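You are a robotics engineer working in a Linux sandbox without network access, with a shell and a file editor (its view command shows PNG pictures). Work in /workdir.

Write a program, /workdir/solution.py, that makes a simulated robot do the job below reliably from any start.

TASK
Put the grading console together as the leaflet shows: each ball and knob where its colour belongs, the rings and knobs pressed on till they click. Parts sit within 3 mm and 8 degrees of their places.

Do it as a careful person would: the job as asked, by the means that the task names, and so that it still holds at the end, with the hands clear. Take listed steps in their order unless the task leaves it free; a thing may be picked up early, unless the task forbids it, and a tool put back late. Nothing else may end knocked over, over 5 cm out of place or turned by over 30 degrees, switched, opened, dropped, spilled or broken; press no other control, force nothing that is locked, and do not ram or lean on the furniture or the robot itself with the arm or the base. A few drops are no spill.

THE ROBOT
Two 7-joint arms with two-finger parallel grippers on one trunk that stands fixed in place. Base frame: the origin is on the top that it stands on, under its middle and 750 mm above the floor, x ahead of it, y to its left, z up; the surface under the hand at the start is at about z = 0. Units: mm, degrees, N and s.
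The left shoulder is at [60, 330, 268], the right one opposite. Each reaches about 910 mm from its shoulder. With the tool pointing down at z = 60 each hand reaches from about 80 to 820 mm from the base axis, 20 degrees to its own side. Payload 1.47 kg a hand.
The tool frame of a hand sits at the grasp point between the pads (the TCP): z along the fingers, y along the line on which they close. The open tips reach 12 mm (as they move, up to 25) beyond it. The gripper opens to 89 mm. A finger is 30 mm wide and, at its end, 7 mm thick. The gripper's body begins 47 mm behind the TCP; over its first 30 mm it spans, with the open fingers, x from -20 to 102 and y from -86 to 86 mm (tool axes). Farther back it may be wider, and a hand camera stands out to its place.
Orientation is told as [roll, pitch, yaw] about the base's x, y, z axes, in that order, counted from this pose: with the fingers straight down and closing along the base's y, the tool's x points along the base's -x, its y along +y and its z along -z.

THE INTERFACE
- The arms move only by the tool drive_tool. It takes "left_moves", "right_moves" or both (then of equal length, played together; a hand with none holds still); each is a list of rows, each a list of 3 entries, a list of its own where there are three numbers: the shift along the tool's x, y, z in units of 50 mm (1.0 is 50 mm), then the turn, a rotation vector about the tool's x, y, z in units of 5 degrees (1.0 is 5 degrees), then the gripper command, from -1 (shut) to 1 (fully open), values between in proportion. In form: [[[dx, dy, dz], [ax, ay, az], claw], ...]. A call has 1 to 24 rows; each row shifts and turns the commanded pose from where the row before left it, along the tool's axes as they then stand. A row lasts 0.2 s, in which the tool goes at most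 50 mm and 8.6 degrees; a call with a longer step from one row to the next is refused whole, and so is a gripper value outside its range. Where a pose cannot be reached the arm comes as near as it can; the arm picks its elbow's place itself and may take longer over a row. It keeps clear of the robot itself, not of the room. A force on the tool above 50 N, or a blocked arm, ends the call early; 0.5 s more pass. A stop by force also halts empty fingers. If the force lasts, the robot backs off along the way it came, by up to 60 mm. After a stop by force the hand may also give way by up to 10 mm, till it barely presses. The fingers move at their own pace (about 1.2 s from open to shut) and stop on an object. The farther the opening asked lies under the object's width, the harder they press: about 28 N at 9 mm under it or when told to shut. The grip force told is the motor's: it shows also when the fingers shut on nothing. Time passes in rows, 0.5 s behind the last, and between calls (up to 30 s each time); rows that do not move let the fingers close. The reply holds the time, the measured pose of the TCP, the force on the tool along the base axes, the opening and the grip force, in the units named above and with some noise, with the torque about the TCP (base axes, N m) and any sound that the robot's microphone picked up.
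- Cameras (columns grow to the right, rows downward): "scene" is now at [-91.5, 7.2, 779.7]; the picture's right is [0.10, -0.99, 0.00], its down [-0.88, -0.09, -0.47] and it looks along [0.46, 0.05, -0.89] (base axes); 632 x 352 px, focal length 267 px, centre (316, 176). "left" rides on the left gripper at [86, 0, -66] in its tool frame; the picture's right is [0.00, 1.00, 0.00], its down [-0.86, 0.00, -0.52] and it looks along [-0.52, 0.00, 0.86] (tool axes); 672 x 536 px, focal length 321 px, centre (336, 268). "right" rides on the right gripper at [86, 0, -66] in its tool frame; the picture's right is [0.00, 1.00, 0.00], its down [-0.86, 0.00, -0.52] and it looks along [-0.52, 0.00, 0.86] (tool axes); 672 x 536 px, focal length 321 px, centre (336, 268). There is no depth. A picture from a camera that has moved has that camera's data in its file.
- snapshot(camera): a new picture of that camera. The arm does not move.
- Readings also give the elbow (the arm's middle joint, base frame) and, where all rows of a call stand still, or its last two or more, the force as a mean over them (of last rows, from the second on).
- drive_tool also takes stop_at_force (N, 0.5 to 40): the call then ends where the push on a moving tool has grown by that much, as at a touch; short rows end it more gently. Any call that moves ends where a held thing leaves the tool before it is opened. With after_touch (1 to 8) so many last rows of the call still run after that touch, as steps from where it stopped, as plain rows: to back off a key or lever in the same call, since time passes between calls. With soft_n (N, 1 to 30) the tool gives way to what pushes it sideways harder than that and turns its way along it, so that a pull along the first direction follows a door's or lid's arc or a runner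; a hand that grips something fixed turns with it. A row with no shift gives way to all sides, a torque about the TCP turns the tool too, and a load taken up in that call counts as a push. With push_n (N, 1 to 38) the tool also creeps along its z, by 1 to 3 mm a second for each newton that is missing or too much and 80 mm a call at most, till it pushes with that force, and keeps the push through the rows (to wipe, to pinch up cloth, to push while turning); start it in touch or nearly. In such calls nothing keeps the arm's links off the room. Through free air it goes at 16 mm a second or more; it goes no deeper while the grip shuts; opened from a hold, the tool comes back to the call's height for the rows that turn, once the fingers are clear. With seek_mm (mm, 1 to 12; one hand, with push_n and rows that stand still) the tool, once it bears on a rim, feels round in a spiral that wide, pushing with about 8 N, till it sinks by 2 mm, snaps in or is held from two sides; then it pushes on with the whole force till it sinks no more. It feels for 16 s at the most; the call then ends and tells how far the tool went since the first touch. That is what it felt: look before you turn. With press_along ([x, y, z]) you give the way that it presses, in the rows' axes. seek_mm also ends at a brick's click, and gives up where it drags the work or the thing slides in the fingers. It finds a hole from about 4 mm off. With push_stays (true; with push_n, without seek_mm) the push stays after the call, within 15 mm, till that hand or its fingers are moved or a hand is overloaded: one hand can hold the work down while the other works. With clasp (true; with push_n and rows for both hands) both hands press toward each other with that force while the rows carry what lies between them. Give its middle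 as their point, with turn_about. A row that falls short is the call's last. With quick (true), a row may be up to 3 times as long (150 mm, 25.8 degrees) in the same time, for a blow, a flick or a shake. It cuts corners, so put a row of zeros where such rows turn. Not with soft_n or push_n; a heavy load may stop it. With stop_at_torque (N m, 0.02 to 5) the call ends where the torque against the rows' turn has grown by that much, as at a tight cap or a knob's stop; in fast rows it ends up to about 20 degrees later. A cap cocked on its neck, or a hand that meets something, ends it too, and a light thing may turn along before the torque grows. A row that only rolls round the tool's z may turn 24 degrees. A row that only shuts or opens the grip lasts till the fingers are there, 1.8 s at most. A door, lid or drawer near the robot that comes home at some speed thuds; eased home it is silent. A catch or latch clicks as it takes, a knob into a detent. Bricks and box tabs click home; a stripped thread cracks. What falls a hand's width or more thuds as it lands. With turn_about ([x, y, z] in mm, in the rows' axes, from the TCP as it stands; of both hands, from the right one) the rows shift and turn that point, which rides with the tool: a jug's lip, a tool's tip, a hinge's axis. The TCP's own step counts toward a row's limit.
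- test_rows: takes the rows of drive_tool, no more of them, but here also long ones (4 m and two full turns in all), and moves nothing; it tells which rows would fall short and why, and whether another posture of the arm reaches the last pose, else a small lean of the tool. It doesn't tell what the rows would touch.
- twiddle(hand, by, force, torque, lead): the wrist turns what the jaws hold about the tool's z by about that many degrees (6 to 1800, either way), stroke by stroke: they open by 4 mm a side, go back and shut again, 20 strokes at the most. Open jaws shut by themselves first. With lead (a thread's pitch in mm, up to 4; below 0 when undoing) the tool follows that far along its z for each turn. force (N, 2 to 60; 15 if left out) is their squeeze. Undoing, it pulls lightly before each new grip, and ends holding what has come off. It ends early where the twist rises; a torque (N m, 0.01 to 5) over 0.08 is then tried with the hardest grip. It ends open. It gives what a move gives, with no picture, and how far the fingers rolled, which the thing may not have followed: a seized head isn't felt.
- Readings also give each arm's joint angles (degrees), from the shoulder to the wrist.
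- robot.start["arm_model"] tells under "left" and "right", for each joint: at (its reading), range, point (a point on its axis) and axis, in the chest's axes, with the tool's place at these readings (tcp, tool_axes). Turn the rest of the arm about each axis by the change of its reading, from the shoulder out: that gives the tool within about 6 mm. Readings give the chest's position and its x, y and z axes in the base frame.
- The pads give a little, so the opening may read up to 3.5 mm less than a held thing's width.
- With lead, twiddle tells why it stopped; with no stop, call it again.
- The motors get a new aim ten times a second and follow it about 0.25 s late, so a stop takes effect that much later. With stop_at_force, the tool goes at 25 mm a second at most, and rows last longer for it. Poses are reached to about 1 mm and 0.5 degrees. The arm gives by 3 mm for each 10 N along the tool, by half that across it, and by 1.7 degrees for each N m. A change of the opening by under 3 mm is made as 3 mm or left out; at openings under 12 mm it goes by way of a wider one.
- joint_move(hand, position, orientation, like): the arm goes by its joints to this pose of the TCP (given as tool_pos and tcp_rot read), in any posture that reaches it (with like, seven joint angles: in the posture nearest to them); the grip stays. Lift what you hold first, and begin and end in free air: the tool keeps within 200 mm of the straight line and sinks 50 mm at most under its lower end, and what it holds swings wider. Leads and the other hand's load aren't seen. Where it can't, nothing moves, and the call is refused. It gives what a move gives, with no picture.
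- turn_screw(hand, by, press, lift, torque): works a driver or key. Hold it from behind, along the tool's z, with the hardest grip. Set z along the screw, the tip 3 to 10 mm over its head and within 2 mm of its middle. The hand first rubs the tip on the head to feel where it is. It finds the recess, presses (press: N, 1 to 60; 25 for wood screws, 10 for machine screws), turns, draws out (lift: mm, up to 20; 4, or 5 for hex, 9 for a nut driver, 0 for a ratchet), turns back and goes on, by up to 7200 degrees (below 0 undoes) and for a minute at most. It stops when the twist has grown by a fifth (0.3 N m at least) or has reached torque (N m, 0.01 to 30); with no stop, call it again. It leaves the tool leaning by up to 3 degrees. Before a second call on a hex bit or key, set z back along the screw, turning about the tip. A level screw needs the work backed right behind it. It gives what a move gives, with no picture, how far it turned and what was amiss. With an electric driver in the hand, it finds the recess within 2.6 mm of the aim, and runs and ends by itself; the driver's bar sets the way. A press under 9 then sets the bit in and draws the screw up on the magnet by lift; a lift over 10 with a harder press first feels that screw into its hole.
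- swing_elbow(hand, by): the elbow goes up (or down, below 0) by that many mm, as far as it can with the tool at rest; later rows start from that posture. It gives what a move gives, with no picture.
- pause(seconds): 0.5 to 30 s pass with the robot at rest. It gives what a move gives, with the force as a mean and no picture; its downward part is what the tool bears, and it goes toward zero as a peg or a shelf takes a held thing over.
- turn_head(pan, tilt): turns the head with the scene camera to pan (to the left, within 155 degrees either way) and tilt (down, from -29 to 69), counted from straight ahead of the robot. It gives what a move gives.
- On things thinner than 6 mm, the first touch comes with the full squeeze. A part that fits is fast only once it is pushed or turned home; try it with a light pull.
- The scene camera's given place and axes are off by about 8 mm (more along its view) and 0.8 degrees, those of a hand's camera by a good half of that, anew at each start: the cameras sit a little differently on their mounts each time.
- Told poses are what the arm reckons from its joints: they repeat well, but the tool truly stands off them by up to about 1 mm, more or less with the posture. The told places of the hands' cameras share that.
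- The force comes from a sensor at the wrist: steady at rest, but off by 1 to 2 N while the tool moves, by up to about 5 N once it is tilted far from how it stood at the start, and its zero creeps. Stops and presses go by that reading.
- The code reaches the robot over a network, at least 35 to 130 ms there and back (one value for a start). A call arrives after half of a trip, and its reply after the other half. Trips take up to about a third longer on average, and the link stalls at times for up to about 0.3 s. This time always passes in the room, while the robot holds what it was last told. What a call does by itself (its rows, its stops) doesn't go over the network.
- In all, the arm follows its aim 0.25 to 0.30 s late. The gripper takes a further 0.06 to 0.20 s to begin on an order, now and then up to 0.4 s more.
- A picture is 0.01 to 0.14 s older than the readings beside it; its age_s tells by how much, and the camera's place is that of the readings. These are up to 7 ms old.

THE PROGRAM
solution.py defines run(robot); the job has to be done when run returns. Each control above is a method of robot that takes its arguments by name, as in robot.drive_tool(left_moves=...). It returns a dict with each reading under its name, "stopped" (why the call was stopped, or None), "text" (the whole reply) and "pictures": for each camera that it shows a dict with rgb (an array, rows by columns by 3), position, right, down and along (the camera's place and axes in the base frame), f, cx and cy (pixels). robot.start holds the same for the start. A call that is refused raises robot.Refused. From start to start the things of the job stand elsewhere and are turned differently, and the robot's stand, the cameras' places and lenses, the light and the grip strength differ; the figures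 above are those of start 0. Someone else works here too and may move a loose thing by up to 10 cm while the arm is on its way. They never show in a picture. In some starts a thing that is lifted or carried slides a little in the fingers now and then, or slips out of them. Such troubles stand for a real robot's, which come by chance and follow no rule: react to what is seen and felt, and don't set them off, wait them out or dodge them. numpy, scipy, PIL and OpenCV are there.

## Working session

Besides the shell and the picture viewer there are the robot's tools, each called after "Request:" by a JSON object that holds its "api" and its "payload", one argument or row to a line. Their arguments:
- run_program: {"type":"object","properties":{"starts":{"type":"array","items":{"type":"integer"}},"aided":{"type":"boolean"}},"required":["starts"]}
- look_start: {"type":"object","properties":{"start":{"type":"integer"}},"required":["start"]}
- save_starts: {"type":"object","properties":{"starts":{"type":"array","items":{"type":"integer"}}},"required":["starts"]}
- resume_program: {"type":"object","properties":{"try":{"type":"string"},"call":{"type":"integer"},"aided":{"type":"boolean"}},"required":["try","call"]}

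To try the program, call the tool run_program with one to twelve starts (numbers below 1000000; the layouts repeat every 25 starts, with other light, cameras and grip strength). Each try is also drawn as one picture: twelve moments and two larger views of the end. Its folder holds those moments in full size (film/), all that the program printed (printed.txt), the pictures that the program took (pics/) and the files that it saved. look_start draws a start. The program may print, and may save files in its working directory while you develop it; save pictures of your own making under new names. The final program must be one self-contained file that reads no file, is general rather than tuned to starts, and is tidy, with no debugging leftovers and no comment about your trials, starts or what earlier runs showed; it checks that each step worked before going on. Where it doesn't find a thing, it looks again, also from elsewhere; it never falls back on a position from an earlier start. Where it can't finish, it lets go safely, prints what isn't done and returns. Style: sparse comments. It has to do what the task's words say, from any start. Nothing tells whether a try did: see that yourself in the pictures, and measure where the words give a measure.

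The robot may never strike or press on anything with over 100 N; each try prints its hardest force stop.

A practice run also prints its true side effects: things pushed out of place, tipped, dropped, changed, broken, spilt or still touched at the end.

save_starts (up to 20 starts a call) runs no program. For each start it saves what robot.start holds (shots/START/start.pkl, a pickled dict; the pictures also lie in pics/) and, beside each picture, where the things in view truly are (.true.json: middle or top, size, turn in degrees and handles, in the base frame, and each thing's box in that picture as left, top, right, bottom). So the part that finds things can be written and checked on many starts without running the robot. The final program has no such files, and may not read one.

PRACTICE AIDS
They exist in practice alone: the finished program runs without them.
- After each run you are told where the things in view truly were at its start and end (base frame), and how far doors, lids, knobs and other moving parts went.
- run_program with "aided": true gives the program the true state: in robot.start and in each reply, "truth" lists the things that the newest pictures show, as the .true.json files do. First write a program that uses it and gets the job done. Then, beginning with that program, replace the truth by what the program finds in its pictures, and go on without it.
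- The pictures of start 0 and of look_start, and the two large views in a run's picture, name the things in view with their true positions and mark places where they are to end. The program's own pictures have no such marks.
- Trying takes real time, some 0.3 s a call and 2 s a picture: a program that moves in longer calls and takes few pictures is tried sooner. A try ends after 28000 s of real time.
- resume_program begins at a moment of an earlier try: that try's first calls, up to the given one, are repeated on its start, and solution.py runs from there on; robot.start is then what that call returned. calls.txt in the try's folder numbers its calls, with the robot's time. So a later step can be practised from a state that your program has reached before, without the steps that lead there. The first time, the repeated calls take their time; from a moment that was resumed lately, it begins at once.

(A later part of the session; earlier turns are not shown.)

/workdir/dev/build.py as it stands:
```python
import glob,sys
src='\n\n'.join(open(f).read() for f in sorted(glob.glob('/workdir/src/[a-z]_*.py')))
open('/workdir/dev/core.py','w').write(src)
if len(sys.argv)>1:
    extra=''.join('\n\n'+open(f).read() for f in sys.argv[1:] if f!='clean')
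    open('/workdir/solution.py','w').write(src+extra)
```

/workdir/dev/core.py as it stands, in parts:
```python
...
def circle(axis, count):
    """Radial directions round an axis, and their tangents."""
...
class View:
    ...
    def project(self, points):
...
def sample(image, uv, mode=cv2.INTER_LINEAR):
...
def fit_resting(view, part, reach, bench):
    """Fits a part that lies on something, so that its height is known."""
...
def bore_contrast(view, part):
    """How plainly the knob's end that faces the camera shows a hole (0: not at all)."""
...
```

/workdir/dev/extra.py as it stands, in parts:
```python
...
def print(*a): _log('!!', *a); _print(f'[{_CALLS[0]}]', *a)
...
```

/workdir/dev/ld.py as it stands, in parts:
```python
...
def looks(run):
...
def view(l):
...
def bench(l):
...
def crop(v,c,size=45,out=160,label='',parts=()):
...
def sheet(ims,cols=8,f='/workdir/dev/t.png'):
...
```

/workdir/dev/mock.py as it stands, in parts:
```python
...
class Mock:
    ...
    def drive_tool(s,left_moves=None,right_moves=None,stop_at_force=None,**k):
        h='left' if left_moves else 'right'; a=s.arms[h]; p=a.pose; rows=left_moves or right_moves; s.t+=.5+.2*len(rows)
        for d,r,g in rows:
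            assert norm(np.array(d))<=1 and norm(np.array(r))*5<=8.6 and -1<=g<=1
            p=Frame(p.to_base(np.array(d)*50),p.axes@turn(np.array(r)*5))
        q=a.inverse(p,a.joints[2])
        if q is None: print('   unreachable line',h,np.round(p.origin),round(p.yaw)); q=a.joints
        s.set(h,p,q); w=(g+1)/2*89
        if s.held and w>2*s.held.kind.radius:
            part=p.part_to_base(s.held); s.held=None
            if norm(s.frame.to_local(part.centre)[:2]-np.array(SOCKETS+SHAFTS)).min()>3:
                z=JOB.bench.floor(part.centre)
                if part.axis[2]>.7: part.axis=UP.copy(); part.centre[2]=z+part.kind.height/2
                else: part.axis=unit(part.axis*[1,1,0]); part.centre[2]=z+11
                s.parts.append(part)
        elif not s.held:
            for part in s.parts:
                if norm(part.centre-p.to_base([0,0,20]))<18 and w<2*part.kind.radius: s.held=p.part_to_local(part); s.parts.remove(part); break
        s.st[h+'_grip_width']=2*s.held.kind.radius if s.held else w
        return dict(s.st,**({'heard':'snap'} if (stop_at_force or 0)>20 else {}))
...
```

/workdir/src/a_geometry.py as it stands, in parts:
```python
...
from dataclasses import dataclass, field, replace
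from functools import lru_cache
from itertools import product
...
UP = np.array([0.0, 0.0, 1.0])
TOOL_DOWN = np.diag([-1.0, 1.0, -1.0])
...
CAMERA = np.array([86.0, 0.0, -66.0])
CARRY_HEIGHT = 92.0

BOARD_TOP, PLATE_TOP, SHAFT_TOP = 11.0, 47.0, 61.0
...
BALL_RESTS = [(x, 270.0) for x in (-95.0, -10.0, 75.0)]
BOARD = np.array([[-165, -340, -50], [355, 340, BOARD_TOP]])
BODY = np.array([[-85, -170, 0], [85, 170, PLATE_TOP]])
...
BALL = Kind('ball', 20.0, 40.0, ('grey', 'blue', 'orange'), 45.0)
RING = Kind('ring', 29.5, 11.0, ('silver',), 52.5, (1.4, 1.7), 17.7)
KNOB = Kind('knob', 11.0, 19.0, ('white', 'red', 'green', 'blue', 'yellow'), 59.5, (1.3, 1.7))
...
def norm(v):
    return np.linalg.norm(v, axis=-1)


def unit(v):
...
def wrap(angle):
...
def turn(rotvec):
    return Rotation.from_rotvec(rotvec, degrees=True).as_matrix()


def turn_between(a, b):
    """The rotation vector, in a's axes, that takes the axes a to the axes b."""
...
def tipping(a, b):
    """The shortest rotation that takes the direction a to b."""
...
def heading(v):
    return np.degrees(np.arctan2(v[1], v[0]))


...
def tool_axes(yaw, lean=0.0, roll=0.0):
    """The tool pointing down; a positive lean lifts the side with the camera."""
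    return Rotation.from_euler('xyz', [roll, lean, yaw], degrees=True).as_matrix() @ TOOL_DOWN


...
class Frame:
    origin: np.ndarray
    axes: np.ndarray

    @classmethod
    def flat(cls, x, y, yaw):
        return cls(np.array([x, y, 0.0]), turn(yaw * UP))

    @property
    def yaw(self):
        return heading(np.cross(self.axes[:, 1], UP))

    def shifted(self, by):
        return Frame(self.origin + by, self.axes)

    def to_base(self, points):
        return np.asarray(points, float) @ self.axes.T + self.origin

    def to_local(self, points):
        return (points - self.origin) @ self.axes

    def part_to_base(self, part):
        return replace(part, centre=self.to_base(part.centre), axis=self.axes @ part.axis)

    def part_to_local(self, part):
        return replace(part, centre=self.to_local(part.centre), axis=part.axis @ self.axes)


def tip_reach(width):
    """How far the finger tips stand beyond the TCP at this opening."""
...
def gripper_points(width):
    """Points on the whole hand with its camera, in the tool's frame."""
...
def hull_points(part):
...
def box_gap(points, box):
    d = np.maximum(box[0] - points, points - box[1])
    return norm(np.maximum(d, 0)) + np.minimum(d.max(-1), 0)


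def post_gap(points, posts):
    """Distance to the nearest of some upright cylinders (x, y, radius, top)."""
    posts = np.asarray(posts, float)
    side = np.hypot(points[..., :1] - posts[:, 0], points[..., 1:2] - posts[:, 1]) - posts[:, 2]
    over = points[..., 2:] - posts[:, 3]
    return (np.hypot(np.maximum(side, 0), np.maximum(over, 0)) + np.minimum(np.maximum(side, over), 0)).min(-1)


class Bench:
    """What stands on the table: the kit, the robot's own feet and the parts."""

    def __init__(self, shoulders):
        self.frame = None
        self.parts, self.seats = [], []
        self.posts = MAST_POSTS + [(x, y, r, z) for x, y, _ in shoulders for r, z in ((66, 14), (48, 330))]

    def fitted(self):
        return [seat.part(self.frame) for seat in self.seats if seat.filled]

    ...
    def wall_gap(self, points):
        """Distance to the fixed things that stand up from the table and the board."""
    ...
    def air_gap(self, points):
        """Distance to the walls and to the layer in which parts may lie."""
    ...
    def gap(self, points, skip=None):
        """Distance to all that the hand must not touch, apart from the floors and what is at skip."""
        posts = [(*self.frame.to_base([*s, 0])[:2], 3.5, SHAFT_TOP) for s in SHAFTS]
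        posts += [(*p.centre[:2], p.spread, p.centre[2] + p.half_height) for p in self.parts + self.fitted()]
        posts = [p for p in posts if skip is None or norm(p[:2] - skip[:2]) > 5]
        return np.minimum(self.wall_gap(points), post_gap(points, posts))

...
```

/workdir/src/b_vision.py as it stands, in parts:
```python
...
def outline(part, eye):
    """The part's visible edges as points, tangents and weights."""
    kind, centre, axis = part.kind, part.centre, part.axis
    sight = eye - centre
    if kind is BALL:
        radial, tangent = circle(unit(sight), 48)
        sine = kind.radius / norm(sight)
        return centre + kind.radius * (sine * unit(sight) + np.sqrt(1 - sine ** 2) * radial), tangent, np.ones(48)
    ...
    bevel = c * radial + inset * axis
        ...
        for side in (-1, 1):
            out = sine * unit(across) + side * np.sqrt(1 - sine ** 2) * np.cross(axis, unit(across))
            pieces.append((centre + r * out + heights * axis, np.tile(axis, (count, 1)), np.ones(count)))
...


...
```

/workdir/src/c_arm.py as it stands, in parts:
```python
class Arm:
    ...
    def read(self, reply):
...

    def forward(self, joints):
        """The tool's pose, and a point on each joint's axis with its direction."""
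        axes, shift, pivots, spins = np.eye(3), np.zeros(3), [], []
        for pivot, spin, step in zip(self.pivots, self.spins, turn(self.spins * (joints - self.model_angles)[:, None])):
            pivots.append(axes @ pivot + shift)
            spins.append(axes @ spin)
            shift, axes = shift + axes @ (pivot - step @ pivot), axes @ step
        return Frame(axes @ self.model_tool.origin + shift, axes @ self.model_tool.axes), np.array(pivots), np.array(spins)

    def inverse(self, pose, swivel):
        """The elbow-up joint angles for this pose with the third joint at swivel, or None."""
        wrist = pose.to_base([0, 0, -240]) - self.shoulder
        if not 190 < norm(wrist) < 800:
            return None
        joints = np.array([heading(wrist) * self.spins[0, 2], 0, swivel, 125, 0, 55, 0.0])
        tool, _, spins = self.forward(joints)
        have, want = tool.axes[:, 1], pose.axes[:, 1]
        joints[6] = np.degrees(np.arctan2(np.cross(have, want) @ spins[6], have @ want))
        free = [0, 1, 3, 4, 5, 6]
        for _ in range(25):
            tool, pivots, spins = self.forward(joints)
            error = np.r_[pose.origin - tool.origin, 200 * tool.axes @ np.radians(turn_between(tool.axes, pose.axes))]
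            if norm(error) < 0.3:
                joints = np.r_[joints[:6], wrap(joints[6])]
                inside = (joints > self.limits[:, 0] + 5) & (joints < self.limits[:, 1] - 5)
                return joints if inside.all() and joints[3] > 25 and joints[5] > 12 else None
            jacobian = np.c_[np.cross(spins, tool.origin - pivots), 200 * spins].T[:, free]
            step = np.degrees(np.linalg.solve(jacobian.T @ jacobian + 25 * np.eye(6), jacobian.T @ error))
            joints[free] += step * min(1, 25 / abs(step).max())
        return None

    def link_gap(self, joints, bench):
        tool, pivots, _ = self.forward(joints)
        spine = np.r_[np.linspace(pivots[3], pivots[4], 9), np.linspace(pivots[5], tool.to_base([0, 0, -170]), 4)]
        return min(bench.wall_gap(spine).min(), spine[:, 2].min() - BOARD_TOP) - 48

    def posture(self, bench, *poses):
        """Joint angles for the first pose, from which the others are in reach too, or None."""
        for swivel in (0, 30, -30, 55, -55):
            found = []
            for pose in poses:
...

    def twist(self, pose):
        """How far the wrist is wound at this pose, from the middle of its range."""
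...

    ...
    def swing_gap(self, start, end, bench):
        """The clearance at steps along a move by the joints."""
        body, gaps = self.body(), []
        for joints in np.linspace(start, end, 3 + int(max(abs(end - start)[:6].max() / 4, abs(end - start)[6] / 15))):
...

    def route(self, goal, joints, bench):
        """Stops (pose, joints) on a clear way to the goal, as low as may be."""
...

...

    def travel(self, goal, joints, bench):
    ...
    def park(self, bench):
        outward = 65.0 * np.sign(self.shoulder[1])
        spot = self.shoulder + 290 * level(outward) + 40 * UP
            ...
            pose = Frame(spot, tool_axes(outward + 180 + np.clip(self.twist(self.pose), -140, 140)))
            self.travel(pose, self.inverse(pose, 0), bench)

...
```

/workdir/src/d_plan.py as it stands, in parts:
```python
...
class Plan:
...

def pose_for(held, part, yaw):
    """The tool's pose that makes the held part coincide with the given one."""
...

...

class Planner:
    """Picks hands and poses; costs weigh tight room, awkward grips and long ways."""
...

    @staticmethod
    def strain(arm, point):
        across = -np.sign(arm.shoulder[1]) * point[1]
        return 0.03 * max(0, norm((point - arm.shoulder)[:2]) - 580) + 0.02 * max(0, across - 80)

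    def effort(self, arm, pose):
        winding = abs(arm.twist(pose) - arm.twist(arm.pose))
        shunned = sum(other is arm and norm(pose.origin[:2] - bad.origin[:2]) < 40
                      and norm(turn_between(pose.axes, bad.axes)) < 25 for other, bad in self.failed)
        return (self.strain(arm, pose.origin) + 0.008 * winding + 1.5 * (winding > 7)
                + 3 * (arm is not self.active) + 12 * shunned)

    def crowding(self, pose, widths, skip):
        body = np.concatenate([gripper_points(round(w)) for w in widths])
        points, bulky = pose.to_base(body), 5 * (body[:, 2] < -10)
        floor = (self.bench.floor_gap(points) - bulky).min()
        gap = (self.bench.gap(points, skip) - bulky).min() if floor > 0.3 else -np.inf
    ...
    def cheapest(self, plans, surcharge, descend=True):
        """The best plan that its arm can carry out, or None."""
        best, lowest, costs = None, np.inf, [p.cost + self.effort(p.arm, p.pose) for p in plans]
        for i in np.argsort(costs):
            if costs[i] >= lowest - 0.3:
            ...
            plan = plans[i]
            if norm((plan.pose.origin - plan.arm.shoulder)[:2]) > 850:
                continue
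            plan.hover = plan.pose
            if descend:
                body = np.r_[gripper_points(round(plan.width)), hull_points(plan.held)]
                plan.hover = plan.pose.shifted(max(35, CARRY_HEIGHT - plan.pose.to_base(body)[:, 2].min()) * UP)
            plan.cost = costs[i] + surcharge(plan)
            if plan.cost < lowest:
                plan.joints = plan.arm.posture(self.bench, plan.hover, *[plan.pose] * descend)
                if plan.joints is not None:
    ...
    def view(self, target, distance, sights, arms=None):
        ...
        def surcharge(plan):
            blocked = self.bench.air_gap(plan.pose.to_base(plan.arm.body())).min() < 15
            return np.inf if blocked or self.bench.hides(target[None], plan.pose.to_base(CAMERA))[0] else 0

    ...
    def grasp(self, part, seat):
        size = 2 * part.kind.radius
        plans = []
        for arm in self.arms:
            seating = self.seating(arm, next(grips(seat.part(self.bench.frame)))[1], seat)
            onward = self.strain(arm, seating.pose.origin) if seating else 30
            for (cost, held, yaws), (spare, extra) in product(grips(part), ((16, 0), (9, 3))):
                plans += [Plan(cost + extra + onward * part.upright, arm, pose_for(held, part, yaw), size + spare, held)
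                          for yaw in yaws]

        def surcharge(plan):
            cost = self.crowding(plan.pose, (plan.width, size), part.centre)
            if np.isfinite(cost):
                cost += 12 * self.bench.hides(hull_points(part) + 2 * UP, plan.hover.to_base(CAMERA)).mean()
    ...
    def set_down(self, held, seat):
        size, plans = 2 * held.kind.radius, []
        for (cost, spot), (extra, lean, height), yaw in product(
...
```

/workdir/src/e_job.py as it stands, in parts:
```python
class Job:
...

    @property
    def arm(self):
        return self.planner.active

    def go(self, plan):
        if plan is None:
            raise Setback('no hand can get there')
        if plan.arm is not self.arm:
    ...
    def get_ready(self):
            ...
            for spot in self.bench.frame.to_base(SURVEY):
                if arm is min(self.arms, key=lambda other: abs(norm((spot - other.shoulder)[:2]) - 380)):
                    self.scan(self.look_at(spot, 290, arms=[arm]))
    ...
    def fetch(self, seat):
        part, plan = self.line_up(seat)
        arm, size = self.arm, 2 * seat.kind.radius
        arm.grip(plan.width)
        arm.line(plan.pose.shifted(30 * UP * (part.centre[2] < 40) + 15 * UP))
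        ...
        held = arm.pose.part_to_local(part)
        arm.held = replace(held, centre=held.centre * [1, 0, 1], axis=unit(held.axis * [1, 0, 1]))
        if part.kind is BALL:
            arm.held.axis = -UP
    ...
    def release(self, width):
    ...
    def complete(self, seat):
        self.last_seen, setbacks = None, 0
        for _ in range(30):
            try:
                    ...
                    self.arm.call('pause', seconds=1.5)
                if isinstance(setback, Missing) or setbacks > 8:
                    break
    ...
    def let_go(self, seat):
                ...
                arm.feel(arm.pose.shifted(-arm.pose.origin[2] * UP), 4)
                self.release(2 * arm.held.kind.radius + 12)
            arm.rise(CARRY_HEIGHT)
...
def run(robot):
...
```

View /workdir/dev/t.png

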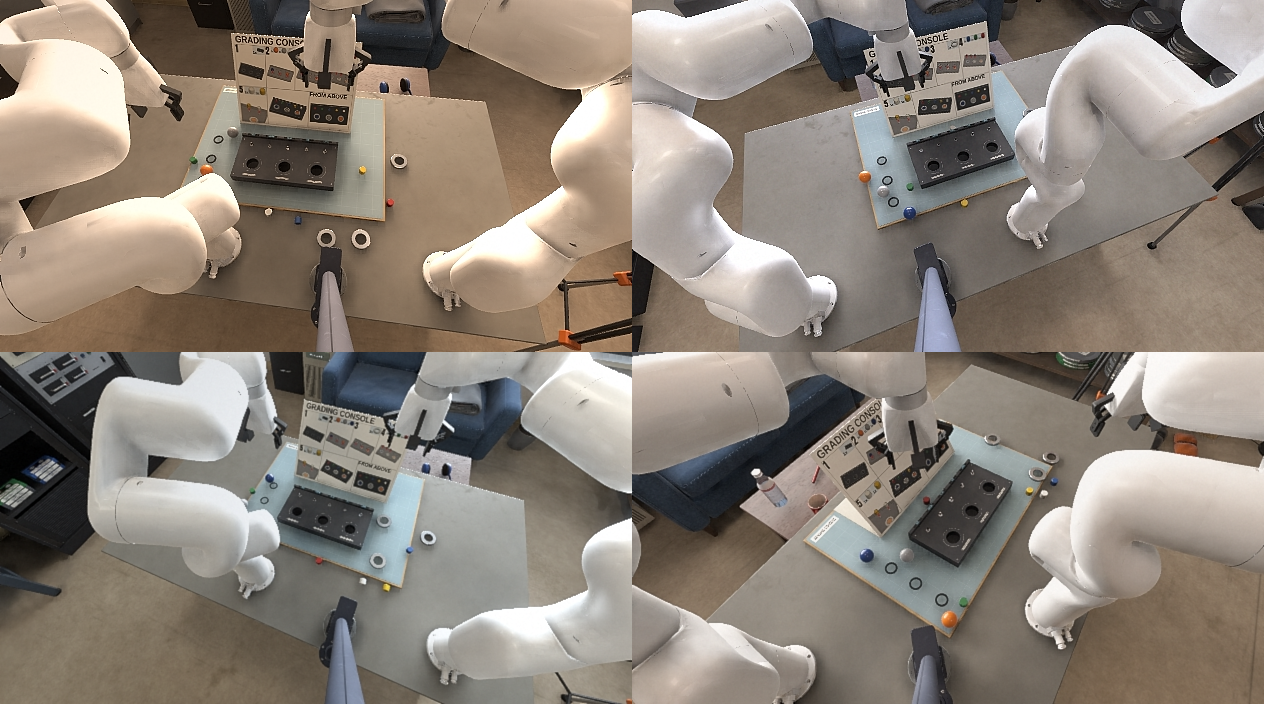

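```bash
cd /workdir; python3 - <<'E'
import re
def sub(f,a,b,n=1):
    s=open(f).read(); assert s.count(a)>=1,(f,a); open(f,'w').write(s.replace(a,b) if n==0 else s.replace(a,b,n))
g='src/a_geometry.py'
sub(g,"BOARD = np.array","TABLE = np.array([[-425, -700, -50], [385, 700, 900]])\nBOARD = np.array")
sub(g,"""    @property
    def spread(self):""","""    @property
    def across(self):
        \"\"\"The width between the fingers, for a part in the tool's frame.\"\"\"
        return self.kind.height if abs(self.axis[1]) > 0.7 else 2 * self.kind.radius

    @property
    def spread(self):""")
sub(g,"""    def fitted(self):""","""    def table_margin(self, points):
        return -box_gap(self.frame.to_local(points) * [1, 1, 0] + 400 * UP, TABLE)

    def fitted(self):""")
c='src/c_arm.py'
sub(c,"if not 190 < norm(wrist) < 800:","if not 170 < norm(wrist) < 800:")
sub(c,"inside = (joints > self.limits[:, 0] + 5) & (joints < self.limits[:, 1] - 5)","inside = (joints > self.limits[:, 0] + 4) & (joints < self.limits[:, 1] - 4)")
sub(c,"""    def posture(self, bench, *poses):
        \"\"\"Joint angles for the first pose, from which the others are in reach too, or None.\"\"\"
""","""    def clear_of_robot(self, pose):
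        \"\"\"Whether the hand keeps the distance that the robot asks for from both arms' bases.\"\"\"
        hand, other = pose.to_base(gripper_points(70)), self.shoulder * [1, -1, 1]
        return (norm((hand - self.shoulder)[:, :2]).min() > 74 and norm((hand - other)[:, :2]).min() > 150
                and norm((pose.to_base([0, 0, -250]) - other)[:2]) > 205)

    def posture(self, bench, *poses):
        \"\"\"Joint angles for the first pose, from which the others are in reach too, or None.\"\"\"
        if not all(map(self.clear_of_robot, poses)):
            return None
""")
sub(c,"outward = 65.0 *","outward = 48.0 *")
d='src/d_plan.py'
s=open(d).read()
a=s.index('def pose_for'); b=s.index('class Planner')
s=s[:a]+'''def pose_for(held, part, yaw, lean=0.0):
    """The tool's pose that makes the held part coincide with the given one."""
    axes = tool_axes(yaw, lean)
    axes = tipping(axes @ held.axis, part.axis) @ axes
    return Frame(part.centre - axes @ held.centre, axes)


def grips(part):
    """Ways to hold a part, as (cost, the part in the tool's frame, the tool's yaws, its lean)."""
    tip, any_yaw = tip_reach(2 * part.kind.radius), np.arange(0, 360, 15.0)
    depths = {BALL: ((6, 0), (2.5, 4)), RING: ((3.5, 0), (2, 3)), KNOB: ((5.5, 0), (1.5, 2), (-3, 7))}[part.kind]
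    leans = (0, -15, 15, -30, 30, -42, 42)
    if part.lying:
        depths, leans = ((8.5, 0), (5, 3)), (0, -10, -20, -30, -42, 15, 30, 45, 60)
    for (depth, cost), lean, x in product(depths, leans, (0, -4, 4, -8, 8, -11, 11)):
        sine, cosine = np.sin(np.radians(lean)), np.cos(np.radians(lean))
        inside = (depth - (15 * np.sign(lean) + x) * sine) / cosine
        if inside < min(1.0, depth):
            continue
        held = replace(part, centre=np.array([x, 0, tip - inside]), axis=np.array([sine, 0, -cosine]))
        cost += 0.04 * x * x + 0.2 * abs(lean) * (not part.lying) + max(0, depth - inside)
        if part.upright:
            yield cost, held, any_yaw, lean
        elif part.lying:
            for side in (-1, 1):
                for axis, yaw in (([cosine, 0, sine], heading(-side * part.axis)),
                                  ([0, 1.0, 0], heading(side * part.axis) - 90)):
                    held = replace(held, axis=side * np.array(axis))
                    yield cost + min(set_down_leans(held), default=[99])[0], held, [yaw], lean
        else:
            held = replace(held, axis=-held.axis)
            yield cost + min(set_down_leans(held), default=[99])[0], held, any_yaw, lean


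def set_down_leans(held):
    """(cost, lean, the tool's height) for setting a held part down so that it stands, or else lies."""
    slant = np.degrees(np.arctan2(held.axis[0], -held.axis[2]))
    body = gripper_points(round(held.across))
    for lean in np.r_[np.clip(slant, -30, 62), np.arange(-20, 63, 10.25) if held.kind is KNOB else []]:
        tool = Frame(np.zeros(3), tool_axes(0, lean))
        part = tool.part_to_base(held)
        off, height = np.degrees(np.arccos(np.clip(part.axis[2], -1, 1))), part.half_height - part.centre[2]
        drop = max(0, (2 + 8 * (body[:, 2] < -10) - tool.to_base(body)[:, 2]).max() - height)
        if off < 31 or held.kind is RING:
            yield 0.2 * off + 2.5 * drop + 0.02 * abs(lean), lean, height + drop
        elif abs(off - 90) < 31:
            yield 30 + 0.2 * abs(off - 90) + 2.5 * drop + 0.02 * abs(lean), lean, height + drop


'''+s[b:]
open(d,'w').write(s)
sub(d,"""        shunned = sum(other is arm and norm(pose.origin[:2] - bad.origin[:2]) < 40
                      and norm(turn_between(pose.axes, bad.axes)) < 25 for other, bad in self.failed)
        return (self.strain(arm, pose.origin) + 0.008 * winding + 1.5 * (winding > 7)
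                + 3 * (arm is not self.active) + 12 * shunned)
""","""        moved = winding > 7 or norm((pose.origin - arm.pose.origin)[:2]) > 20 or pose.axes[:, 2] @ arm.pose.axes[:, 2] < 0.985
        shunned = sum(6 + 20 * (np.sum(pose.axes * bad.axes) > 2.75) for other, bad in self.failed
                      if other is arm and norm((pose.origin - bad.origin)[:2]) < 50)
        return self.strain(arm, pose.origin) + 0.008 * winding + 3 * moved + 3 * (arm is not self.active) + shunned
""")
sub(d,"""            blocked = self.bench.air_gap(plan.pose.to_base(plan.arm.body())).min() < 15
""","""            body = plan.pose.to_base(plan.arm.body())
            blocked = self.bench.air_gap(body).min() < 15 or self.bench.table_margin(body).min() < 0
""")
sub(d,"""        size = 2 * part.kind.radius
        plans = []
        for arm in self.arms:
            seating = self.seating(arm, next(grips(seat.part(self.bench.frame)))[1], seat)
            onward = self.strain(arm, seating.pose.origin) if seating else 30
            for (cost, held, yaws), (spare, extra) in product(grips(part), ((16, 0), (9, 3))):
                plans += [Plan(cost + extra + onward * part.upright, arm, pose_for(held, part, yaw), size + spare, held)
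                          for yaw in yaws]

        def surcharge(plan):
            cost = self.crowding(plan.pose, (plan.width, size), part.centre)
""","""        ways = [(cost, held, pose_for(held, part, yaw, lean)) for cost, held, yaws, lean in grips(part) for yaw in yaws]
        plans = []
        for arm in self.arms:
            seating = self.seating(arm, next(grips(seat.part(self.bench.frame)))[1], seat)
            onward = part.upright * (self.strain(arm, seating.pose.origin) if seating else 30)
            plans += [Plan(cost + extra + onward, arm, pose, held.across + spare, held)
                      for (cost, held, pose), (spare, extra) in product(ways, ((16, 0), (9, 3)))]

        def surcharge(plan):
            cost = self.crowding(plan.pose, (plan.width, plan.held.across), part.centre)
""")
sub(d,"size, plans = 2 * held.kind.radius, []","size, plans = held.across, []")
e='src/e_job.py'
sub(e,"key=lambda other: abs(norm((spot - other.shoulder)[:2]) - 380))","key=lambda other: norm(spot - other.shoulder))")
sub(e,"""        arm, size = self.arm, 2 * seat.kind.radius
""","""        arm, size = self.arm, plan.held.across
""")
sub(e,"""        arm.held = replace(held, centre=held.centre * [1, 0, 1], axis=unit(held.axis * [1, 0, 1]))
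""","""        squared = [0, 1, 0] if abs(held.axis[1]) > 0.7 else [1, 0, 1]
        arm.held = replace(held, centre=held.centre * [1, 0, 1], axis=unit(held.axis * squared))
""")
sub(e,"self.release(2 * arm.held.kind.radius + 12)","self.release(arm.held.across + 12)")
sub(e,"for _ in range(30):","for _ in range(16):")
sub(e,"setbacks > 8","setbacks > 6")
E
cat > /tmp/p.py <<'E'
import cProfile,pstats,sys
sys.argv=['x','16']
cProfile.run(open('dev/mock.py').read(),'/tmp/prof')
pstats.Stats('/tmp/prof').sort_stats('cumtime').print_stats(22)
E
python3 dev/build.py; python3 /tmp/p.py 2>&1 | cut -c1-150 | grep -v '^$' | head -40
```

```text
16 done 11 jm 50 pics 50 T 351 cpu 103 blub:l9 greb:l0 orab:l3 silr:r19[x11 z20 s-30 w75 j-55] silr:r7 silr:r0 redk:r7 grek:l0 bluk:l19[x-8 z24 s42 w3
Fri Dec 25 13:40:34 2026    /tmp/prof
         55596486 function calls (55579994 primitive calls) in 103.507 seconds
   Ordered by: cumulative time
   List reduced from 2601 to 22 due to restriction <22>
   ncalls  tottime  percall  cumtime  percall filename:lineno(function)
    520/1    0.011    0.000  103.696  103.696 {built-in method builtins.exec}
        1    0.001    0.001  102.804  102.804 /workdir/dev/core.py:1486(assemble)
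       11    0.018    0.002  100.952    9.177 /workdir/dev/core.py:1441(complete)
       12    0.000    0.000   98.757    8.230 <string>:66(fetch)
       12    0.001    0.000   98.757    8.230 /workdir/dev/core.py:1339(fetch)
       12    0.011    0.001   98.584    8.215 <string>:69(line_up)
       12    0.014    0.001   98.574    8.214 /workdir/dev/core.py:1310(line_up)
       24    0.102    0.004   97.623    4.068 /workdir/dev/core.py:1101(grasp)
      121    0.396    0.003   95.958    0.793 /workdir/dev/core.py:1064(cheapest)
     2734    0.056    0.000   45.190    0.017 /workdir/dev/core.py:868(posture)
    10321    4.346    0.000   43.958    0.004 /workdir/dev/core.py:835(inverse)
    14556    0.126    0.000   32.849    0.002 /workdir/dev/core.py:1110(surcharge)
    14639    0.440    0.000   30.792    0.002 /workdir/dev/core.py:1057(crowding)
    13928    1.312    0.000   23.456    0.002 /workdir/dev/core.py:329(gap)
    84461    4.421    0.000   15.421    0.000 /workdir/dev/core.py:158(turn_between)
    49839   11.304    0.000   14.771    0.000 /workdir/dev/core.py:263(post_gap)
    82552    0.482    0.000   12.646    0.000 /workdir/dev/core.py:1050(effort)
    21270    0.777    0.000   12.393    0.001 /workdir/dev/core.py:311(wall_gap)
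  1413091   12.082    0.000   12.082    0.000 {method 'reduce' of 'numpy.ufunc' objects}
   165111    0.311    0.000   10.837    0.000 /workdir/dev/core.py:883(twist)
```

```bash
cd /workdir; python3 - <<'E'
def sub(f,a,b,n=1):
    s=open(f).read(); assert s.count(a)>=1,(f,a); open(f,'w').write(s.replace(a,b) if n==0 else s.replace(a,b,n))
def between(f,a,b,new):
    s=open(f).read(); i=s.index(a); j=s.index(b,i); open(f,'w').write(s[:i]+new+s[j:])
g='src/a_geometry.py'; c='src/c_arm.py'; d='src/d_plan.py'; v='src/b_vision.py'
sub(g,"    return np.linalg.norm(v, axis=-1)\n","""    return np.sqrt(np.square(v).sum(-1))


def cross(a, b):
    a, b, ahead, behind = np.asarray(a), np.asarray(b), [1, 2, 0], [2, 0, 1]
    return a.take(ahead, -1) * b.take(behind, -1) - a.take(behind, -1) * b.take(ahead, -1)
""")
for f in (g,c,d,v):
    s=open(f).read().replace('np.cross(','cross('); open(f,'w').write(s)
sub(g,"Rotation.from_rotvec(rotvec, degrees=True).as_matrix()","cv2.Rodrigues(np.radians(rotvec))[0]")
sub(g,"return np.degrees(np.arctan2(v[1], v[0]))","return np.degrees(np.arctan2(v[..., 1], v[..., 0]))")
sub(g,"Rotation.from_euler('xyz', [roll, lean, yaw], degrees=True).as_matrix() @ TOOL_DOWN","turn([0, 0, yaw]) @ turn([0, lean, 0]) @ turn([roll, 0, 0]) @ TOOL_DOWN")
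sub(g,"return heading(cross(self.axes[:, 1], UP))","return heading(cross(self.axes[..., 1], UP))")
sub(g,"""    posts = np.asarray(posts, float)
""","""    posts, flat = np.asarray(posts, float), points.reshape(-1, 3)
    apart = box_gap(posts[:, :2], np.array([flat.min(0)[:2], flat.max(0)[:2]])) - posts[:, 2]
    posts = posts[apart <= max(70, apart.min())]
""")
between(c,"    def forward(self, joints):","    def clear_of_robot",'''    def forward(self, joints):
        """For rows of joint angles: the tool's poses, and a point on each joint's axis with its direction."""
        angles = np.radians(joints - self.model_angles)[..., None, None]
        skew = cross(np.eye(3), self.spins[:, None])
        steps = np.eye(3) + np.sin(angles) * skew + (1 - np.cos(angles)) * (skew @ skew)
        axes, point, pivots, spins = np.tile(np.eye(3), (len(joints), 1, 1)), self.pivots[0], [], []
        for i, link in enumerate(np.diff(self.pivots, axis=0, append=[self.model_tool.origin])):
            pivots.append(np.broadcast_to(point, (len(joints), 3)))
            spins.append(axes @ self.spins[i])
            axes = axes @ steps[:, i]
            point = point + axes @ link
        return Frame(point, axes @ self.model_tool.axes), np.stack(pivots, 1), np.stack(spins, 1)

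    def inverse(self, poses, swivels):
        """Elbow-up joint angles for poses with the third joint at these angles, and whether each is in reach."""
        joints = np.tile([0, 0, 0, 125, 0, 55, 0.0], (len(swivels), 1))
        joints[:, 0] = heading(poses.origin - WRIST * poses.axes[..., 2] - self.shoulder) * self.spins[0, 2]
        joints[:, 2] = swivels
        tool, _, spins = self.forward(joints)
        have, want = tool.axes[..., 1], poses.axes[..., 1]
        joints[:, 6] = np.degrees(np.arctan2((cross(have, want) * spins[:, 6]).sum(1), (have * want).sum(1)))
        for _ in range(16):
            tool, pivots, spins = self.forward(joints)
            error = np.c_[poses.origin - tool.origin, 100 * cross(tool.axes.mT, poses.axes.mT).sum(1)]
            if norm(error).max() < 0.3:
                break
            slopes = np.concatenate([cross(spins, tool.origin[:, None] - pivots), 200 * spins], 2)
            slopes[:, 2] = 0
            step = np.degrees(np.linalg.solve(slopes @ slopes.mT + 25 * np.eye(7), slopes @ error[..., None])[..., 0])
            joints += step * 25 / np.maximum(abs(step).max(1, keepdims=True), 25)
        joints[:, 6] = wrap(joints[:, 6])
        inside = ((joints > self.limits[:, 0] + 4) & (joints < self.limits[:, 1] - 4)).all(1)
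        return joints, inside & (norm(error) < 0.3) & (joints[:, 3] > 25) & (joints[:, 5] > 12)

    def link_gap(self, joints, bench):
        tool, pivots, _ = self.forward(joints)
        hand = tool.origin - 170 * tool.axes[..., 2]
        spine = np.r_[np.linspace(pivots[:, 3], pivots[:, 4], 9), np.linspace(pivots[:, 5], hand, 4)]
        return np.minimum(bench.wall_gap(spine), spine[..., 2] - BOARD_TOP).min(0) - 48

    def may_reach(self, poses):
        """A quick test of many poses by where the wrist would be."""
        wrist = poses.origin - WRIST * poses.axes[..., 2]
        return (abs(norm(wrist - self.shoulder) - 485) < 310) & (norm((wrist - self.shoulder * [1, -1, 1])[:, :2]) > 205)

''')
between(c,"    def clear_of_robot","    def twist",'''    def clear_of_robot(self, pose):
        """Whether the hand keeps the distance that the robot asks for from both arms' bases."""
        hand = pose.to_base(gripper_points(70))[:, :2]
        return norm(hand - self.shoulder[:2]).min() > 74 and norm(hand - self.shoulder[:2] * [1, -1]).min() > 150

    def posture(self, bench, *poses):
        """Joint angles for the first pose, from which the others are in reach too, or None."""
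        swivels = (0, 30, -30, 55, -55)
        joints, fine = self.inverse(Frame.stack(poses * len(swivels)), np.repeat(swivels, len(poses)))
        for rows, ok in zip(joints.reshape(-1, len(poses), 7), fine.reshape(-1, len(poses)).all(1)):
            if ok and np.ptp(rows, axis=0).max() < 70 and self.link_gap(rows, bench).min() > 8:
                return rows[0]
        return None

''')
between(c,"        body, gaps = self.body(), []","    def route",'''        joints = np.linspace(start, end, 3 + int(max(abs(end - start)[:6].max() / 4, abs(end - start)[6] / 15)))
        tool = self.forward(joints)[0]
        hand = bench.air_gap(self.body() @ tool.axes.mT + tool.origin[:, None]).min(1)
        return np.minimum(hand, self.link_gap(joints, bench))

''')
sub(c,"self.travel(pose, self.inverse(pose, 0), bench)","self.travel(pose, self.inverse(Frame.stack([pose]), [0])[0][0], bench)")
sub(g,"""    @property
    def yaw(self):""","""    @classmethod
    def stack(cls, frames):
        return cls(np.array([f.origin for f in frames]), np.array([f.axes for f in frames]))

    @property
    def yaw(self):""")
sub(g,"CARRY_HEIGHT =","WRIST = 240.0\nCARRY_HEIGHT =")
between(d,"    @staticmethod\n    def strain","    def crowding",'''    @staticmethod
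    def strain(arm, points):
        across = -np.sign(arm.shoulder[1]) * points[..., 1]
        return 0.03 * np.maximum(0, norm((points - arm.shoulder)[..., :2]) - 580) + 0.02 * np.maximum(0, across - 80)

    def effort(self, arm, poses):
        def likeness(pose):
            return norm((poses.origin - pose.origin)[:, :2]), (poses.axes * pose.axes).sum((1, 2))

        away, aligned = likeness(arm.pose)
        cost = 0.008 * abs(arm.twist(poses) - arm.twist(arm.pose)) + 3 * ((away > 20) | (aligned < 2.97))
        for away, aligned in (likeness(pose) for other, pose in self.failed if other is arm):
            cost += (away < 50) * (6 + 20 * (aligned > 2.75))
        return np.where(arm.may_reach(poses), cost + self.strain(arm, poses.origin) + 3 * (arm is not self.active), np.inf)

''')
sub(d,"""        best, lowest, costs = None, np.inf, [p.cost + self.effort(p.arm, p.pose) for p in plans]
""","""        best, lowest, costs = None, 150.0, np.array([plan.cost for plan in plans], float)
        for arm in {plan.arm for plan in plans}:
            mine = [i for i, plan in enumerate(plans) if plan.arm is arm]
            costs[mine] += self.effort(arm, Frame.stack([plans[i].pose for i in mine]))
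""")
sub(d,"""            if norm((plan.pose.origin - plan.arm.shoulder)[:2]) > 850:
                continue
""","")
sub(d,"""            plan.cost = costs[i] + surcharge(plan)
""","""            if not (plan.arm.clear_of_robot(plan.pose) and plan.arm.clear_of_robot(plan.hover)):
                continue
            plan.cost = costs[i] + surcharge(plan)
""")
sub(d,"plan.arm.clear_of_robot(plan.pose) and plan.arm.clear_of_robot(plan.hover)","plan.arm.clear_of_robot(plan.pose)")
sub(d,"if not (plan.arm.clear_of_robot(plan.pose)):","if not plan.arm.clear_of_robot(plan.pose):")
sub(d,"""            plan.hover = plan.pose
            if descend:
                body = np.r_[gripper_points(round(plan.width)), hull_points(plan.held)]
                plan.hover = plan.pose.shifted(max(35, CARRY_HEIGHT - plan.pose.to_base(body)[:, 2].min()) * UP)
            if not plan.arm.clear_of_robot(plan.pose):
                continue
""","""            if not plan.arm.clear_of_robot(plan.pose):
                continue
            plan.hover = plan.pose
            if descend:
                body = np.r_[gripper_points(round(plan.width)), hull_points(plan.held)]
                plan.hover = plan.pose.shifted(max(35, CARRY_HEIGHT - plan.pose.to_base(body)[:, 2].min()) * UP)
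""")
sub('dev/mock.py',"q=a.inverse(p,a.joints[2])\n        if q is None:","q,ok=a.inverse(Frame.stack([p]),[a.joints[2]]); q=q[0]\n        if not ok[0]:")
sub('dev/mock.py',"s.held.kind.radius if s.held else w","s.held.across/2 if s.held else w")
sub('dev/mock.py',"w>2*s.held.kind.radius","w>s.held.across")
E
python3 -c "import numpy; print(numpy.__version__)"; python3 dev/build.py; python3 /tmp/p.py 2>&1 | sed 's#/nix.*site-packages##; s#/workdir/dev/##' | cut -c1-250 | grep -v '^$' | head -40
```

```text
2.3.5
16 done 11 jm 50 pics 50 T 351 cpu 27 blub:l9 greb:l0 orab:l3 silr:r19[x11 z20 s-30 w75 j-55] silr:r7 silr:r0 redk:r7 grek:l0 bluk:l19[x-8 z24 s42 w38 j0] (down 7 [-195, 20, 33] l42) bluk:l6 yelk:l5 whik:r3
Fri Dec 25 13:42:08 2026    /tmp/prof
         7127560 function calls (7105763 primitive calls) in 27.185 seconds
   Ordered by: cumulative time
   List reduced from 2619 to 22 due to restriction <22>
   ncalls  tottime  percall  cumtime  percall filename:lineno(function)
    520/1    0.010    0.000   27.279   27.279 {built-in method builtins.exec}
        1    0.001    0.001   26.553   26.553 core.py:1506(assemble)
       11    0.015    0.001   25.244    2.295 core.py:1461(complete)
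       12    0.000    0.000   23.657    1.971 <string>:66(fetch)
       12    0.001    0.000   23.656    1.971 core.py:1359(fetch)
       12    0.008    0.001   23.501    1.958 <string>:69(line_up)
       12    0.013    0.001   23.493    1.958 core.py:1330(line_up)
       24    0.108    0.005   22.912    0.955 core.py:1121(grasp)
      121    0.168    0.001   19.492    0.161 core.py:1081(cheapest)
     8371    0.048    0.000   14.571    0.002 core.py:1130(surcharge)
     8454    0.219    0.000   14.341    0.002 core.py:1074(crowding)
     8155    0.710    0.000   10.354    0.001 core.py:341(gap)
   626974    6.906    0.000    6.906    0.000 {method 'reduce' of 'numpy.ufunc' objects}
     9195    0.331    0.000    6.071    0.001 core.py:323(wall_gap)
    25806    2.674    0.000    5.975    0.000 core.py:273(post_gap)
    70375    1.568    0.000    5.320    0.000 core.py:268(box_gap)
    20928    0.257    0.000    3.631    0.000 core.py:1002(pose_for)
     8456    0.101    0.000    3.531    0.000 core.py:318(floor_gap)
   107454    0.073    0.000    3.329    0.000 {method 'max' of 'numpy.ndarray' objects}
   107454    0.039    0.000    3.256    0.000 /numpy/_core/_methods.py:41(_amax)
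   355453    0.961    0.000    2.926    0.000 core.py:143(norm)
   102975    0.430    0.000    2.919    0.000 core.py:160(turn)
```

```bash
cd /workdir; cat > dev/ed.py <<'E'
def sub(f,a,b,n=1):
    s=open(f).read(); assert s.count(a)>=1,(f,a); open(f,'w').write(s.replace(a,b) if n==0 else s.replace(a,b,n))
def between(f,a,b,new):
    s=open(f).read(); i=s.index(a); j=s.index(b,i) if b else len(s); open(f,'w').write(s[:i]+new+s[j:])
g,v,c,d,e=['/workdir/src/'+n for n in ('a_geometry.py','b_vision.py','c_arm.py','d_plan.py','e_job.py')]
E
python3 - <<'E'
exec(open('/workdir/dev/ed.py').read())
sub(g,"np.sqrt(np.square(v).sum(-1))","np.sqrt(np.einsum('...i,...i', v, v))")
sub(g,"np.minimum(d.max(-1), 0)","np.minimum(reduce(np.maximum, np.moveaxis(d, -1, 0)), 0)")
sub(g,"import lru_cache","import lru_cache, reduce")
between(g,"    posts, flat = np.asarray","class Bench",'''    gaps = []
    for x, y, radius, top in posts:
        side, over = norm(points[..., :2] - (x, y)) - radius, points[..., 2] - top
        gaps.append(np.where(over > 0, np.sqrt(np.maximum(side, 0) ** 2 + over ** 2), np.maximum(side, over)))
    return reduce(np.minimum, gaps, np.inf)


''')
sub(g,"""        posts = [p for p in posts if skip is None or norm(p[:2] - skip[:2]) > 5]
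""","""        low, high = points.min(0) - 90, points.max(0) + 90
        posts = [p for p in posts if low[0] < p[0] < high[0] and low[1] < p[1] < high[1]
                 and (skip is None or np.hypot(p[0] - skip[0], p[1] - skip[1]) > 5)]
""")
E
python3 dev/build.py; (python3 dev/mock.py $(seq 0 2 24) > /tmp/m0.txt 2>&1 &); python3 dev/mock.py $(seq 1 2 24) > /tmp/m1.txt 2>&1; sleep 20; cat /tmp/m0.txt /tmp/m1.txt | cut -c1-420
```

```text
0 done 11 jm 46 pics 49 T 330 cpu 8 blub:l0 greb:l2 orab:l1 silr:r16[x11 z20 s-42 w75 j0] (down 6 [-5, -400, 35] l-30) silr:r0 silr:r4 silr:r0 redk:r1 grek:l1 bluk:l3 yelk:l3 whik:l3
2 done 11 jm 60 pics 61 T 397 cpu 15 blub:l0 greb:l0 orab:l1 silr:r13[x-11 z20 s30 w75 j0] silr:r0 silr:r1 redk:r20[x8 z24 s60 w38 j0] (down 13 [-198, 2, 31] l31) redk:r1 grek:r0 bluk:r0 yelk:r0 whik:r33[x-0 z19 s-100 w38 j0] (down 32 [-202, -19, 30] l-10) whik:l9 (down 15 [-241, 10, 28] l62) whik:l8
4 done 11 jm 47 pics 52 T 335 cpu 15 blub:r0 greb:r0 orab:r1 silr:r0 silr:r0 silr:r7 redk:r4 grek:r0 bluk:r10 (down 6 [19, -310, 42] l-10) bluk:r0 yelk:r6 whik:r2
6 done 11 jm 58 pics 57 T 368 cpu 17 blub:l0 greb:l6 orab:l6 silr:l12[x8 z20 s-15 w75 j0] silr:l3 silr:r0 redk:r30[x0 z17 s-90 w38 j0] (down 32 [-205, -40, 28] l0) redk:r9 (down 9 [-21, -270, 39] l62) redk:r4 grek:l0 bluk:l0 yelk:l1 whik:l1
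8 done 11 jm 43 pics 47 T 299 cpu 7 blub:r1 greb:r0 orab:r1 silr:r0 silr:r2 silr:r0 redk:r0 grek:r1 bluk:r0 yelk:r0 whik:r0
10 done 11 jm 45 pics 47 T 319 cpu 8 blub:l0 greb:l3 orab:l0 silr:r1 silr:r13[x-11 z20 s30 w75 j0] silr:r0 redk:r8 grek:l7 bluk:l1 yelk:l3 whik:l2
blue knob at y = 0 on the console: there is no clear way for the arm
12 done 11 jm 52 pics 52 T 354 cpu 13 blub:l6 greb:l0 orab:l0 silr:l5 silr:l0 silr:r0 redk:l3 grek:l0 bluk:r10 (down 8 [-95, -256, 39] l62) bluk:r3 yelk:r1 whik:l8
14 done 11 jm 45 pics 47 T 321 cpu 7 blub:l0 greb:l0 orab:l12[x8 z21 s-0 w56 j0] silr:l1 silr:r0 silr:r9 redk:r12[x8 z21 s-15 w38 j55] grek:r1 bluk:r0 yelk:r1 whik:r1
16 done 11 jm 50 pics 50 T 351 cpu 21 blub:l9 greb:l0 orab:l3 silr:r19[x11 z20 s-30 w75 j-55] silr:r7 silr:r0 redk:r7 grek:l0 bluk:l19[x-8 z24 s42 w38 j0] (down 7 [-195, 20, 33] l42) bluk:l6 yelk:l5 whik:r3
18 done 11 jm 59 pics 61 T 395 cpu 14 blub:l0 greb:l1 orab:l4 silr:r0 silr:r7 silr:r0 redk:r0 grek:r24[x-11 z17 s-45 w38 j0] (down 20 [-220, 186, 31] l-20) grek:r0 bluk:r0 yelk:r1 whik:r39[x-4 z24 s-0 w35 j0] (down 31 [-7, -264, 46] l0) whik:r9 (down 8 [7, -268, 39] l62) whik:r0
orange ball at y = -108 on the console: it is nowhere to be seen
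orange ball at y = -108 on the console: it is nowhere to be seen
orange ball at y = -108 on the console: it is nowhere to be seen
20 done 9 jm 153 pics 128 T 558 cpu 20 blub:l0 greb:l0 silr:l0 silr:l0 redk:l6 grek:l0 bluk:l2 yelk:l11[x-8 z20 s-30 w38 j0] (down 6 [-96, -260, 42] l-10) yelk:l0 whik:l30[x0 z17 s-90 w38 j0] (down 32 [-205, -240, 28] l0) whik:l11[x-8 z17 s90 w38 j0] (down 8 [-115, -244, 39] l62) whik:l0
22 done 11 jm 54 pics 52 T 359 cpu 14 blub:l0 greb:l0 orab:l0 silr:l0 silr:r7 silr:r0 redk:r8 grek:l2 bluk:r12[x-8 z17 s90 w38 j0] (down 8 [39, -270, 39] l62) bluk:r0 yelk:r4 whik:r2
1 done 11 jm 59 pics 57 T 380 cpu 14 blub:l0 greb:l6 orab:l1 silr:r0 silr:r0 silr:r13[x-11 z20 s30 w75 j0] redk:r35[x-0 z22 s-180 w35 j0] (down 31 [-205, 60, 33] l0) redk:r9 (down 16 [-241, 30, 28] l62) redk:r7 grek:l0 bluk:r0 yelk:r10 whik:r0
3 done 11 jm 46 pics 47 T 322 cpu 9 blub:l0 greb:l6 orab:l0 silr:l4 silr:r7 silr:r0 redk:l0 grek:l0 bluk:r0 yelk:r0 whik:r0
5 done 11 jm 52 pics 52 T 346 cpu 12 blub:r1 greb:l0 orab:l7 silr:l1 silr:r0 silr:r0 redk:r1 grek:l9 (down 9 [15, 391, 28] l62) grek:l0 bluk:r0 yelk:r0 whik:r10
7 done 11 jm 53 pics 52 T 344 cpu 12 blub:l0 greb:l0 orab:l7 silr:l7 silr:r0 silr:r0 redk:r1 grek:l0 bluk:r10 (down 6 [11, -270, 42] l-10) bluk:r0 yelk:r0 whik:r0
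9 done 11 jm 46 pics 47 T 316 cpu 7 blub:l10 greb:l0 orab:l7 silr:l2 silr:r9 silr:r2 redk:l0 grek:l0 bluk:r0 yelk:r1 whik:r0
11 done 11 jm 52 pics 52 T 338 cpu 11 blub:l0 greb:l6 orab:l1 silr:r2 silr:r13[x-11 z20 s30 w75 j0] silr:r0 redk:r1 grek:l2 bluk:l2 yelk:l0 whik:l10 (down 14 [-37, 228, 39] l62) whik:l2
13 done 11 jm 56 pics 56 T 367 cpu 12 blub:l0 greb:l0 orab:l6 silr:l2 silr:r13[x11 z20 s-30 w75 j0] silr:r1 redk:l0 grek:l35[x8 z19 s-180 w35 j0] (down 32 [-202, -32, 30] l0) grek:r9 (down 9 [-21, -270, 39] l62) grek:r1 bluk:r0 yelk:r0 whik:r0
15 done 11 jm 46 pics 47 T 322 cpu 12 blub:l6 greb:l0 orab:l1 silr:l9 silr:r0 silr:r1 redk:r1 grek:l0 bluk:l0 yelk:r6 whik:r1
17 done 11 jm 48 pics 47 T 330 cpu 9 blub:r2 greb:l0 orab:l4 silr:l1 silr:r7 silr:r0 redk:r12[x-8 z23 s30 w38 j0] grek:l0 bluk:r10 yelk:r0 whik:r1
19 done 11 jm 45 pics 47 T 317 cpu 10 blub:r3 greb:r3 orab:l7 silr:r13[x11 z20 s-30 w75 j0] silr:r0 silr:r13[x11 z20 s-30 w75 j0] redk:r1 grek:r0 bluk:r4 yelk:r0 whik:r3
blue ball at y = 108 on the console: it is nowhere to be seen
green knob at y = 64 on the console: it is nowhere to be seen
blue ball at y = 108 on the console: it is nowhere to be seen
green knob at y = 64 on the console: it is nowhere to be seen
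blue ball at y = 108 on the console: it is nowhere to be seen
green knob at y = 64 on the console: it is nowhere to be seen
21 done 8 jm 233 pics 182 T 676 cpu 24 greb:l0 orab:l0 silr:l7 silr:l1 redk:l0 bluk:l6 yelk:l0 whik:l2
23 done 11 jm 43 pics 47 T 311 cpu 12 blub:r3 greb:l0 orab:l4 silr:r0 silr:r7 silr:r7 redk:r8 grek:r2 bluk:r0 yelk:r0 whik:r0
```

```bash
cd /workdir; python3 - <<'E'
exec(open('/workdir/dev/ed.py').read())
between(v,"def bore_contrast","@lru_cache(maxsize=None)\ndef circle_kernels",'''def bore_contrast(view, part):
    """How plainly the knob's end that faces the camera shows a hole (0: not at all)."""
    out = part.axis * np.sign((view.eye - part.centre) @ part.axis)
    face, radial = part.centre + out * KNOB.height / 2, circle(out, 12)[0]
    middles = face + np.r_[[np.zeros(3)], radial[::2], 2 * radial][:, None]
    hole, rim = (sample(view.smooth, view.project(middles + r * radial)).sum(2) for r in (1.4, 5.5))
    return max(0.0, ((np.percentile(rim, 38, axis=1) - hole.mean(1)) / (np.median(rim, 1) + 20)).max())


''')
E
python3 dev/build.py; cat > /tmp/a.py <<'E'
exec(open('/workdir/dev/ld.py').read())
ims=[]
for run in ('007_start2','007_start0'):
  for l in looks(run):
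    if l['why'] not in('tell_ends',): continue
    v=view(l); b=bench(l)
    ks=[p for p in b.parts if p.kind is KNOB and p.lying and norm(v.project(p.centre)-v.middle)<90]
    if not ks: continue
    k=fit_resting(v,ks[0],4,b)
    ims.append(crop(v,k.centre,45,150,f"{l['call']} s{k.score:.2f}\n{bore_contrast(v,k):.2f}",[k]))
print(len(ims)); sheet(ims[:40],8)
E
python3 /tmp/a.py
```

```text
90
```

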